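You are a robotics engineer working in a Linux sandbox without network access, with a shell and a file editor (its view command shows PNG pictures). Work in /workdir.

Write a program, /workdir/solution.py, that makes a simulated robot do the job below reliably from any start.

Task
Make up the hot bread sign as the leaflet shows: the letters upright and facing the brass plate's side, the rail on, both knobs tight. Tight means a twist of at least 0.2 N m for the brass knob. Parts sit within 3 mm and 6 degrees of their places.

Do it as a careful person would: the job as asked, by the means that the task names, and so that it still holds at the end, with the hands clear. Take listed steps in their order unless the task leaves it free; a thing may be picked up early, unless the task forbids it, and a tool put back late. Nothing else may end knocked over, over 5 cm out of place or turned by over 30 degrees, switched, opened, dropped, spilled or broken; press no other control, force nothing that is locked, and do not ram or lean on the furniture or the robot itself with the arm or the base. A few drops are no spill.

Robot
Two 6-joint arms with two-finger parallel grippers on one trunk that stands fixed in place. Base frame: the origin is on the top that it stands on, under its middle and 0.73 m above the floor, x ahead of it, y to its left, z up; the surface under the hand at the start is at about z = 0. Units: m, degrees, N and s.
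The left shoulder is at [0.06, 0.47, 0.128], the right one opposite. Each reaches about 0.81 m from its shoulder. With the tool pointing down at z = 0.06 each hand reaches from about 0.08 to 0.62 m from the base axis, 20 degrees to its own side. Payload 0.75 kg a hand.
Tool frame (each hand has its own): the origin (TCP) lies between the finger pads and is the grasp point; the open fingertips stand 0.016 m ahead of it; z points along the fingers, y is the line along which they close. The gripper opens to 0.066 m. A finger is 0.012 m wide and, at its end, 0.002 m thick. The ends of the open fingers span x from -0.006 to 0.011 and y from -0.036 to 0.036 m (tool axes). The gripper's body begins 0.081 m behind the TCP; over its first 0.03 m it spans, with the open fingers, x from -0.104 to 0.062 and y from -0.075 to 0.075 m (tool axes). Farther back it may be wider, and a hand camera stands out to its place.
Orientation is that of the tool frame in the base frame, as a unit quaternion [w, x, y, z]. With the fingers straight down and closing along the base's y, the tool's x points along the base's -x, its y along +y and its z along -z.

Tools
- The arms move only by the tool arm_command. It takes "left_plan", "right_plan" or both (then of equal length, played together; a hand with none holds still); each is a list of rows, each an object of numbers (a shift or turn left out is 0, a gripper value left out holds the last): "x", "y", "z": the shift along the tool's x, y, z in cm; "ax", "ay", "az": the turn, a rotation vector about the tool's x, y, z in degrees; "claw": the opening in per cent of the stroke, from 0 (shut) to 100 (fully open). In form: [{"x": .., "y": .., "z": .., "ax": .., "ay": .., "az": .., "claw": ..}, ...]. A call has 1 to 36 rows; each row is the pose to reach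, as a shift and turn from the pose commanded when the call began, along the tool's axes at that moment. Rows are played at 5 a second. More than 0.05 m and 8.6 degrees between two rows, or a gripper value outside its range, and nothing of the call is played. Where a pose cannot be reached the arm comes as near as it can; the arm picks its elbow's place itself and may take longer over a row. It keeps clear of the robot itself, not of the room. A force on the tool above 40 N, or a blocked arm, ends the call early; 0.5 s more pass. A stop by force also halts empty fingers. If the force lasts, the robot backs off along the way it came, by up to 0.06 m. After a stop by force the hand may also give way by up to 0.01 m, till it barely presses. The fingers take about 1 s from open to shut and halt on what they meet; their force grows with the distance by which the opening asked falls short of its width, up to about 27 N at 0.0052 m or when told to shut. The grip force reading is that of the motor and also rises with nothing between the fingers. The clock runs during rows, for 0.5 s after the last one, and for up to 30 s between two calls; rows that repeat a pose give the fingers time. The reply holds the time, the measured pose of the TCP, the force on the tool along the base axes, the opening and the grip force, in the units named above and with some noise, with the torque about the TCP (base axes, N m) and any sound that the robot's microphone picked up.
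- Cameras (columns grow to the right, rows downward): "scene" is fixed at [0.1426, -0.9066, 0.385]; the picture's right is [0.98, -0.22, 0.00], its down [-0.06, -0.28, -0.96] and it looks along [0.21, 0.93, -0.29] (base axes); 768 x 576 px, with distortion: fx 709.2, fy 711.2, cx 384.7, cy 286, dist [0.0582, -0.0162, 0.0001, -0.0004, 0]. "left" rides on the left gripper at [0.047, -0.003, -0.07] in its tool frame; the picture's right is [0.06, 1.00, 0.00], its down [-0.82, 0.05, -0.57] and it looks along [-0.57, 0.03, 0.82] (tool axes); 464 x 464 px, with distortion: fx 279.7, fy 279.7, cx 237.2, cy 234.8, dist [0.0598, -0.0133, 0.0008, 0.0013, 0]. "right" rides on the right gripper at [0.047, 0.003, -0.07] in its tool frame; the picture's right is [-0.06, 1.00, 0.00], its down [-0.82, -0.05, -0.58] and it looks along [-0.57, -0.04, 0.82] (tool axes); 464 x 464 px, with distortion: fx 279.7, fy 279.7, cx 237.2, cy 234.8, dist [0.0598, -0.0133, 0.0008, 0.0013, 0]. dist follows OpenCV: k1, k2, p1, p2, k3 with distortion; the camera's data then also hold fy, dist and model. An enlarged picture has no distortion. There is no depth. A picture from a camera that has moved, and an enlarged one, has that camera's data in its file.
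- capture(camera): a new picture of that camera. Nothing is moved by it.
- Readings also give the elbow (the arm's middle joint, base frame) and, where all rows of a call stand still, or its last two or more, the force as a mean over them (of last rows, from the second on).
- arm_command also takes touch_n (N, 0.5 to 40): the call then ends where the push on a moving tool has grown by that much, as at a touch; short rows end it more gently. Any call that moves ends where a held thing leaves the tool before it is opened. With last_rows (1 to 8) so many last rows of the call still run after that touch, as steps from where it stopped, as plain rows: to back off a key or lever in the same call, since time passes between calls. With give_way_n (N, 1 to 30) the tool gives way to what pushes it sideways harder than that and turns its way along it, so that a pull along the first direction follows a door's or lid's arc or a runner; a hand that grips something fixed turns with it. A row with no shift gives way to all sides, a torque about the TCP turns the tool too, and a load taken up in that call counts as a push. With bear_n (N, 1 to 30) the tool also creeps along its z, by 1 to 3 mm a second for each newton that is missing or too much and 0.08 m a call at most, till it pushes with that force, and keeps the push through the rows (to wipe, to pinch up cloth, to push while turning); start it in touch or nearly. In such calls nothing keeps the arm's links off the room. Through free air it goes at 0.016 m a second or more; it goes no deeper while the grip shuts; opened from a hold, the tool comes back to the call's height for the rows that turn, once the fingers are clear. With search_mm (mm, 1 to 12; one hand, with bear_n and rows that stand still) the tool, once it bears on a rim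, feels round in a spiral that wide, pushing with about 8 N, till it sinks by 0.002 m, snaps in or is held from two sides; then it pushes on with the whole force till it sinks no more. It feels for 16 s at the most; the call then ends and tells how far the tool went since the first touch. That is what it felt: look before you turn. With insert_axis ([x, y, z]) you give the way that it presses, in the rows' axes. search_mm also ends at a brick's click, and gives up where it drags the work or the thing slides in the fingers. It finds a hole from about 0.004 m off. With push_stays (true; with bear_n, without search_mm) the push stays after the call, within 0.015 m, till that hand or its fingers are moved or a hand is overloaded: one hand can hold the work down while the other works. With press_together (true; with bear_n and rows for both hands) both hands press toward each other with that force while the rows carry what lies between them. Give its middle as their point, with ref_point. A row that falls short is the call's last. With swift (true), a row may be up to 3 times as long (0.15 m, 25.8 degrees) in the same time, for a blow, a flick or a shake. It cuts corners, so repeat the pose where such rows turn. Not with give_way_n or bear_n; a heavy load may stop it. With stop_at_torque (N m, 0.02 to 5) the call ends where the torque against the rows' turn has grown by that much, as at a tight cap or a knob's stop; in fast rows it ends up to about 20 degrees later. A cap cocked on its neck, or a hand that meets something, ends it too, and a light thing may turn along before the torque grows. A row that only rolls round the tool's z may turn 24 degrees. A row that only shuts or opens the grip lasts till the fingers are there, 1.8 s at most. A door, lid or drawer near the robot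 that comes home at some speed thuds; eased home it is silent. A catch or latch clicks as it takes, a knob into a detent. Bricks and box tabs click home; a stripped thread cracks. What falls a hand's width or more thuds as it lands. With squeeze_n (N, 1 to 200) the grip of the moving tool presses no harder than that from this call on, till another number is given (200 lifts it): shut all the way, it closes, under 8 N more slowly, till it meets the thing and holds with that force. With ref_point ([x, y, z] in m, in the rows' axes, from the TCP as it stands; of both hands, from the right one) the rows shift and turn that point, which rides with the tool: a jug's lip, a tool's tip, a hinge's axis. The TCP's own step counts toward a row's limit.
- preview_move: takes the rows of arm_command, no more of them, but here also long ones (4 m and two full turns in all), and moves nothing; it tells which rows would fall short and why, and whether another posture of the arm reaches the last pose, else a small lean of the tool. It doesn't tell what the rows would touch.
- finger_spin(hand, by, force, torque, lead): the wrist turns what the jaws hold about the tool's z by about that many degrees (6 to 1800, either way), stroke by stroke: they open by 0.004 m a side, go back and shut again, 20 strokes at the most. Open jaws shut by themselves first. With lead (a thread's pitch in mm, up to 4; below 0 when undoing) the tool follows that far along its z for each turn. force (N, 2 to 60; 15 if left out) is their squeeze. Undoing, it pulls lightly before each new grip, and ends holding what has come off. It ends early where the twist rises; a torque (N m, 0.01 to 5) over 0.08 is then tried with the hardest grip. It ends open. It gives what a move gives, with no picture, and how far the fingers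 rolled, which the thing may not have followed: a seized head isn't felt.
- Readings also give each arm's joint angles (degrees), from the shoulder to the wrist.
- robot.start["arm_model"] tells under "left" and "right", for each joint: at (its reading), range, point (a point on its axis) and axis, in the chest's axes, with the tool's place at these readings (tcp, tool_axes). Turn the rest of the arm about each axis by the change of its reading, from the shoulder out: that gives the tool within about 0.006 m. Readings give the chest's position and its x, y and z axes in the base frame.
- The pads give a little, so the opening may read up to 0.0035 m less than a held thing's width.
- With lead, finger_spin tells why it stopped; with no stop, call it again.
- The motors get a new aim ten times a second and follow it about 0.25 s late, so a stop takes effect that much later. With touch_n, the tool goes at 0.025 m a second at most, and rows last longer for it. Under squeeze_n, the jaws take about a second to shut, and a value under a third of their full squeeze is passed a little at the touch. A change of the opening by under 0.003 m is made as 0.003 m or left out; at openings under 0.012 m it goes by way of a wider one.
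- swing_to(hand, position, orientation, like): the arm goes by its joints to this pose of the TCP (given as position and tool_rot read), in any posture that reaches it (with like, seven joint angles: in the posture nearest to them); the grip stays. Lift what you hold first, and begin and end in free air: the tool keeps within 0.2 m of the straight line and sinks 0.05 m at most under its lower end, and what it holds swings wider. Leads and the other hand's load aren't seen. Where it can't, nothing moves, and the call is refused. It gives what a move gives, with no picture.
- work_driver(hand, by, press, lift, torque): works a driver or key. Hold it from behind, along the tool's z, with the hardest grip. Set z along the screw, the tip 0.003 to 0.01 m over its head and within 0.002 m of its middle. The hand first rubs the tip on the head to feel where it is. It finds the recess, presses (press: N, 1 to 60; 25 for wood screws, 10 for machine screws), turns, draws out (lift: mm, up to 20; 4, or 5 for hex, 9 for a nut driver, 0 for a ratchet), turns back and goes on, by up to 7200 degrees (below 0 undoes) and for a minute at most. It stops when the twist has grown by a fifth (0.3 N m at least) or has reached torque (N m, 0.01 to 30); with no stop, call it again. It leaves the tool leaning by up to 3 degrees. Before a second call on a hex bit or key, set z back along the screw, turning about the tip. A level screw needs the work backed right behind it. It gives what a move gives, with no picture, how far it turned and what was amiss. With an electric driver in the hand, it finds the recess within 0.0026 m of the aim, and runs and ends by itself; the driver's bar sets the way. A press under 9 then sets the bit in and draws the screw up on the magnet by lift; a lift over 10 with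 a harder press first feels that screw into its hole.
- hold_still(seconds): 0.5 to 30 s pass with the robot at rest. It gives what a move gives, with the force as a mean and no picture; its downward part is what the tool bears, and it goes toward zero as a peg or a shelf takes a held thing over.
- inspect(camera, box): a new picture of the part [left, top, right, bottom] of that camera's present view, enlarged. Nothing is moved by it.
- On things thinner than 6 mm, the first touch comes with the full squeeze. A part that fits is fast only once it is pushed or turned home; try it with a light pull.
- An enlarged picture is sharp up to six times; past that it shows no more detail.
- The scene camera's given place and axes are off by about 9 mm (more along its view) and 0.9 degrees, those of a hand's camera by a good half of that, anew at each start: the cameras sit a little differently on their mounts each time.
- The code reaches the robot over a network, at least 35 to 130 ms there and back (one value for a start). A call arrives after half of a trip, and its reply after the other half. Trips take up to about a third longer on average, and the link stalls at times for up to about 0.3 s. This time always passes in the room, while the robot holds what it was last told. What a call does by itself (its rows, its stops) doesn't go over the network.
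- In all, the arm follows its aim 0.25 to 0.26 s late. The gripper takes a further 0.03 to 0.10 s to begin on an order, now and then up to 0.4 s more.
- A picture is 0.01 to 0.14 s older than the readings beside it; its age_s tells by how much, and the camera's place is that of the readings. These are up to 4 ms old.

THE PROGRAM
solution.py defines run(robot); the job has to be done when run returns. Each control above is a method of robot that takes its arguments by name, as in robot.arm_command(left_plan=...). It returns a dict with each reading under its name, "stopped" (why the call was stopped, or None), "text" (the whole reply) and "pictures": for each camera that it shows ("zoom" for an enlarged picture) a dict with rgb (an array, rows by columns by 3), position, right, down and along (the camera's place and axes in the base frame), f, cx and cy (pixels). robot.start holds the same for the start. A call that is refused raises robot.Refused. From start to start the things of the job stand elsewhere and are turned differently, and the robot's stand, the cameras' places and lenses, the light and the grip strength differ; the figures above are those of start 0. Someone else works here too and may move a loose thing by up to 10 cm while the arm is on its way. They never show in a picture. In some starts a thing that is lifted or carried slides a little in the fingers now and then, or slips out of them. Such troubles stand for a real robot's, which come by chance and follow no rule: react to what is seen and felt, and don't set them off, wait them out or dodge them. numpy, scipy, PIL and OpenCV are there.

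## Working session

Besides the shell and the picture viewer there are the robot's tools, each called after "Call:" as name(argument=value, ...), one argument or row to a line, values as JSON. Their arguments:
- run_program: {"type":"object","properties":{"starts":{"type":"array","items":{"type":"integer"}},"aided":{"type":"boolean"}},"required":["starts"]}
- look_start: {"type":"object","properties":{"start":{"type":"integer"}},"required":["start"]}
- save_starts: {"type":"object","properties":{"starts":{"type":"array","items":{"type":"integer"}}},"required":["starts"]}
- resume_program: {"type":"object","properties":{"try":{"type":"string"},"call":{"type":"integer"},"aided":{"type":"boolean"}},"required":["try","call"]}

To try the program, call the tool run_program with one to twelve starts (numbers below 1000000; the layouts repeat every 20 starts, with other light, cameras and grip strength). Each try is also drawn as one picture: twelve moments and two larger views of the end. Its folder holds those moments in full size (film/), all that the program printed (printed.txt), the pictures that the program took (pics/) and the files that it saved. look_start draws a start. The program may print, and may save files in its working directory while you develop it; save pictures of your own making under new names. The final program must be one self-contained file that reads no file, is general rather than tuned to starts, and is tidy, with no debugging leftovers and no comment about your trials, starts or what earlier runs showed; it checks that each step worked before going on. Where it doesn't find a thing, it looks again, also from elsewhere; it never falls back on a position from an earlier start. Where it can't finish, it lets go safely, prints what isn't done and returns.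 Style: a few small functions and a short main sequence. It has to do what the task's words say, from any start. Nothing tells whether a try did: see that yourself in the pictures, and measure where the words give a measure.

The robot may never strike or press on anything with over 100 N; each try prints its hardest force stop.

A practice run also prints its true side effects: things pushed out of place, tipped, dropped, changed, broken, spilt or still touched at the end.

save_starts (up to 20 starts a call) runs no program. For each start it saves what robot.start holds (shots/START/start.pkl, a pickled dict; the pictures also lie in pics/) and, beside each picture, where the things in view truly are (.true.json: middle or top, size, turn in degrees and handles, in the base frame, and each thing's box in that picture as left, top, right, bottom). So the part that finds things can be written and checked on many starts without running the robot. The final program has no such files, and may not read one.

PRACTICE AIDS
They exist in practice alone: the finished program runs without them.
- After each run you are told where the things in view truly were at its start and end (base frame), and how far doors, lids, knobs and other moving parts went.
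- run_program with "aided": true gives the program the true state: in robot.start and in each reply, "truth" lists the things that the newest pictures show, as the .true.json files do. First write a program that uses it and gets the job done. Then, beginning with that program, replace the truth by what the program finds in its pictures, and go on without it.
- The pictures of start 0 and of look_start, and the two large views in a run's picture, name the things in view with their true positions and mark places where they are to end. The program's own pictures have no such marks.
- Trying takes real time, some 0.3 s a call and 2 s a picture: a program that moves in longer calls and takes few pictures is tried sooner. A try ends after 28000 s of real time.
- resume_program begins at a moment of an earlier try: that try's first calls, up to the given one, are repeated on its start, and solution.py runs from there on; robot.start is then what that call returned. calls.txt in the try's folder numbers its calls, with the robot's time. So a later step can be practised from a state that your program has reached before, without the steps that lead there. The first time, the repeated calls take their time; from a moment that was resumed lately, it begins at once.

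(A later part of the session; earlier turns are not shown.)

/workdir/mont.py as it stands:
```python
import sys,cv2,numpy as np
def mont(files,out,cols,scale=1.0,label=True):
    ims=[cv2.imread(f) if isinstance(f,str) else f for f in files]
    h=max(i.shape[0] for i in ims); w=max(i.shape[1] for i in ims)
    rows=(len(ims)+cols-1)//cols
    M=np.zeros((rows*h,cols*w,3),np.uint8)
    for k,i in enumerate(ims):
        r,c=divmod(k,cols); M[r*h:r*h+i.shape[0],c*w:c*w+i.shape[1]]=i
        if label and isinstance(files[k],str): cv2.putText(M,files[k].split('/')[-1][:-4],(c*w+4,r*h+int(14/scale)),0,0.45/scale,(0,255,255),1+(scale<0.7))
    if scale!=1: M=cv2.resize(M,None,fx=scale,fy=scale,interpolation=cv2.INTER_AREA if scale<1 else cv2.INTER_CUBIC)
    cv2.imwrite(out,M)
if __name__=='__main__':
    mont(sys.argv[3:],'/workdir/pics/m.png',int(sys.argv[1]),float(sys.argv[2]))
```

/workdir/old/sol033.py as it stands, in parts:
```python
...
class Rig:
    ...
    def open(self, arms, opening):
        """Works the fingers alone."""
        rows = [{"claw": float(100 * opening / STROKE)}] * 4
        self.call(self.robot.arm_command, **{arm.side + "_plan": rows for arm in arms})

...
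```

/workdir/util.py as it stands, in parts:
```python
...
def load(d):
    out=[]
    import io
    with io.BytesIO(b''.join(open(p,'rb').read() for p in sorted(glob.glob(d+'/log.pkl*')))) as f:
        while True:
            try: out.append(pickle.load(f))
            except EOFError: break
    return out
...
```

View /workdir/pics/m1.png

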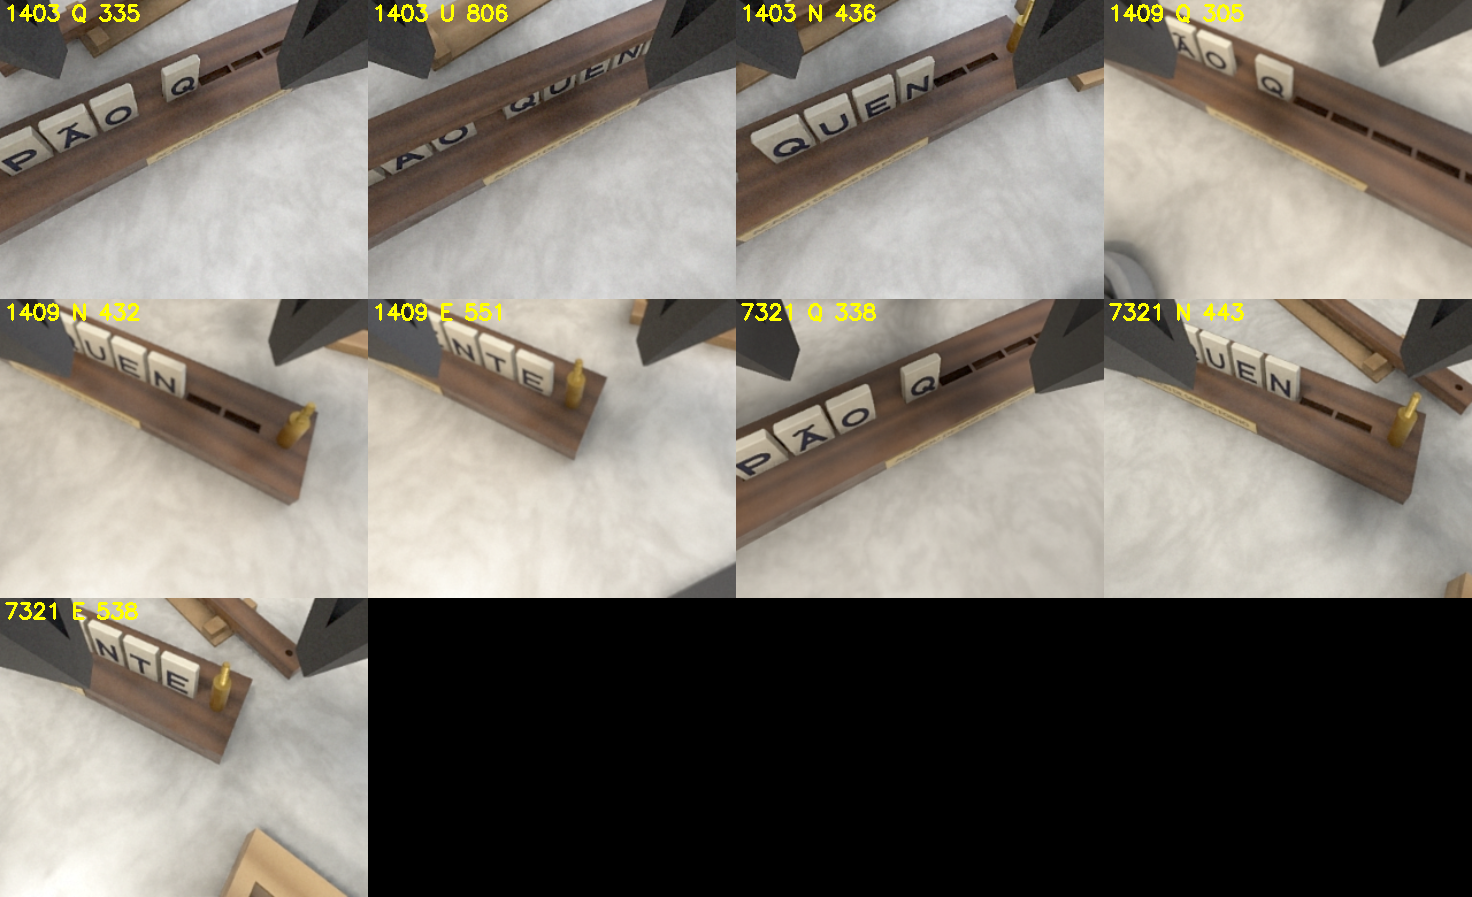

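View /workdir/pics/m.png

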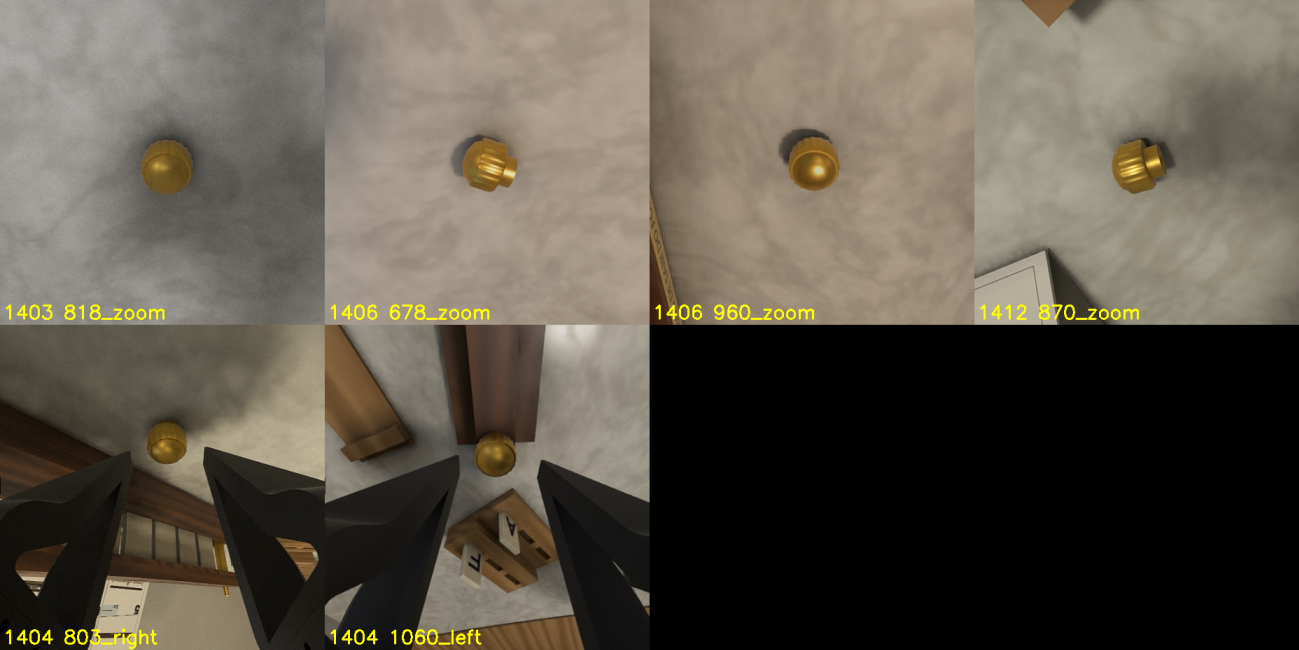

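View /workdir/runs/068_start1404/film.png

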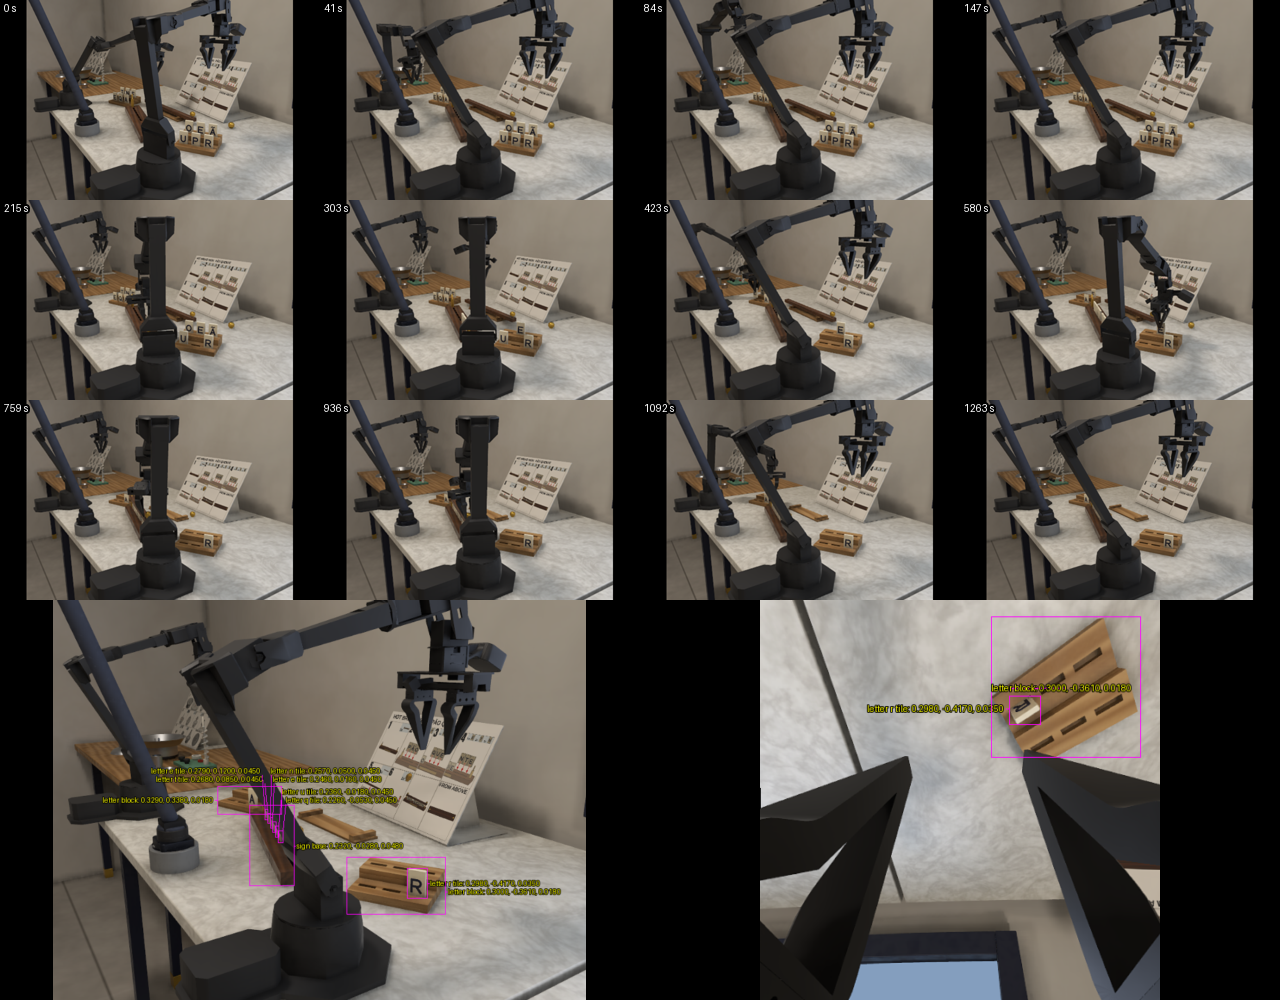

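```bash
cd /workdir && python3 - <<'EOF'
import glob,json,cv2,numpy as np
from mont import mont
num=lambda f:int(f.split('/')[-1].split('_')[0]); out=[]
p=np.array([.176,-.212,.098])
for f in sorted(glob.glob('runs/068_start1404/pics/*t.json'),key=num):
    if num(f)<776: continue
    c=json.load(open(f)); d=p-np.array(c['position']); z=d@c['along']
    if z<=0: continue
    u,v=c['cx']+c['f']*(d@c['right'])/z,c['cy']+c['f']*(d@c['down'])/z
    if 5<u<459 and 5<v<459:
        im=cv2.imread(f[:-5]+'.png'); im=(255*(im/255)**.7).astype(np.uint8); cv2.circle(im,(int(u),int(v)),45,(0,0,255),1); cv2.putText(im,f.split('/')[-1][:-5],(4,20),0,.7,(0,255,255),2); out.append(im)
print(len(out)); mont(out[:4]+out[4:][-2:],'pics/m.png',3,.9)
EOF
cmp solution.py old/final067.py && cmp solution.py runs/068_start1404/solution.py && echo same; grep -c "DEV" solution.py
```

```text
5
same
0
```

View /workdir/pics/m.png

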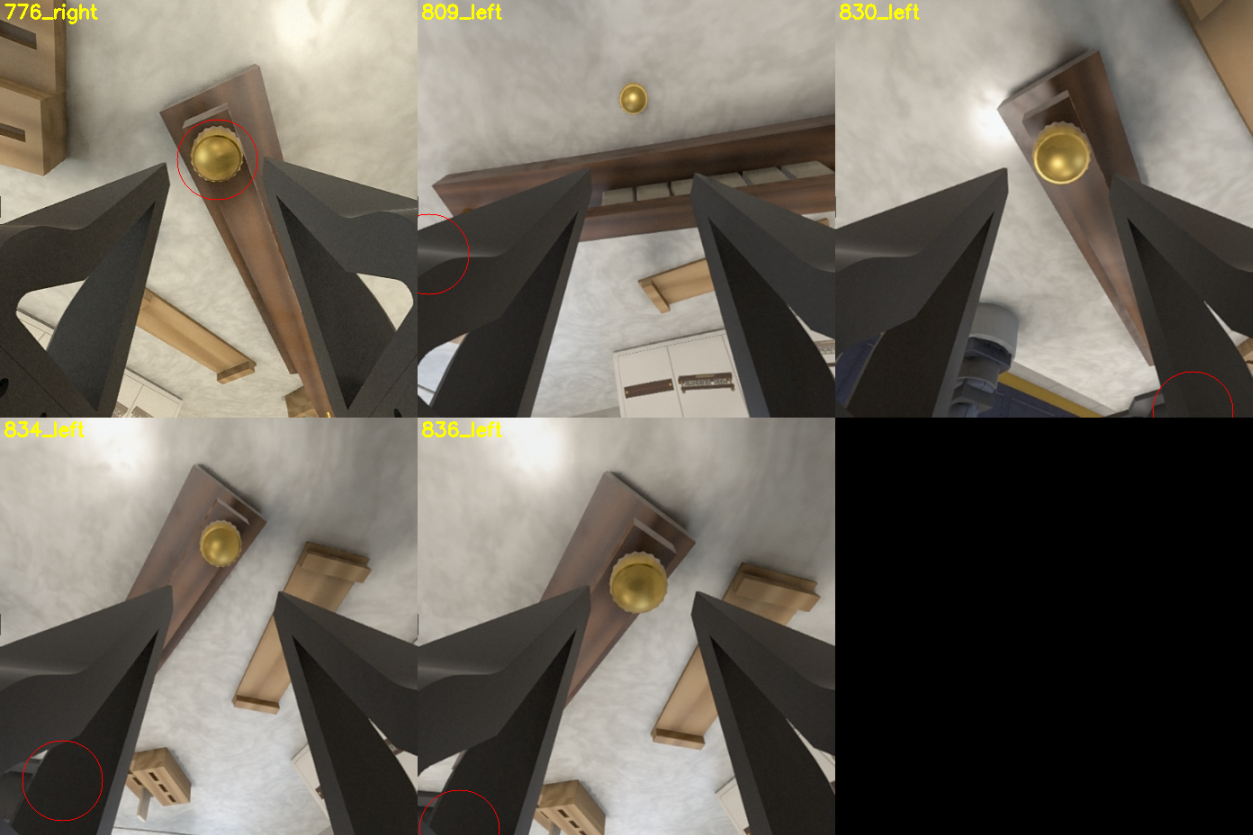

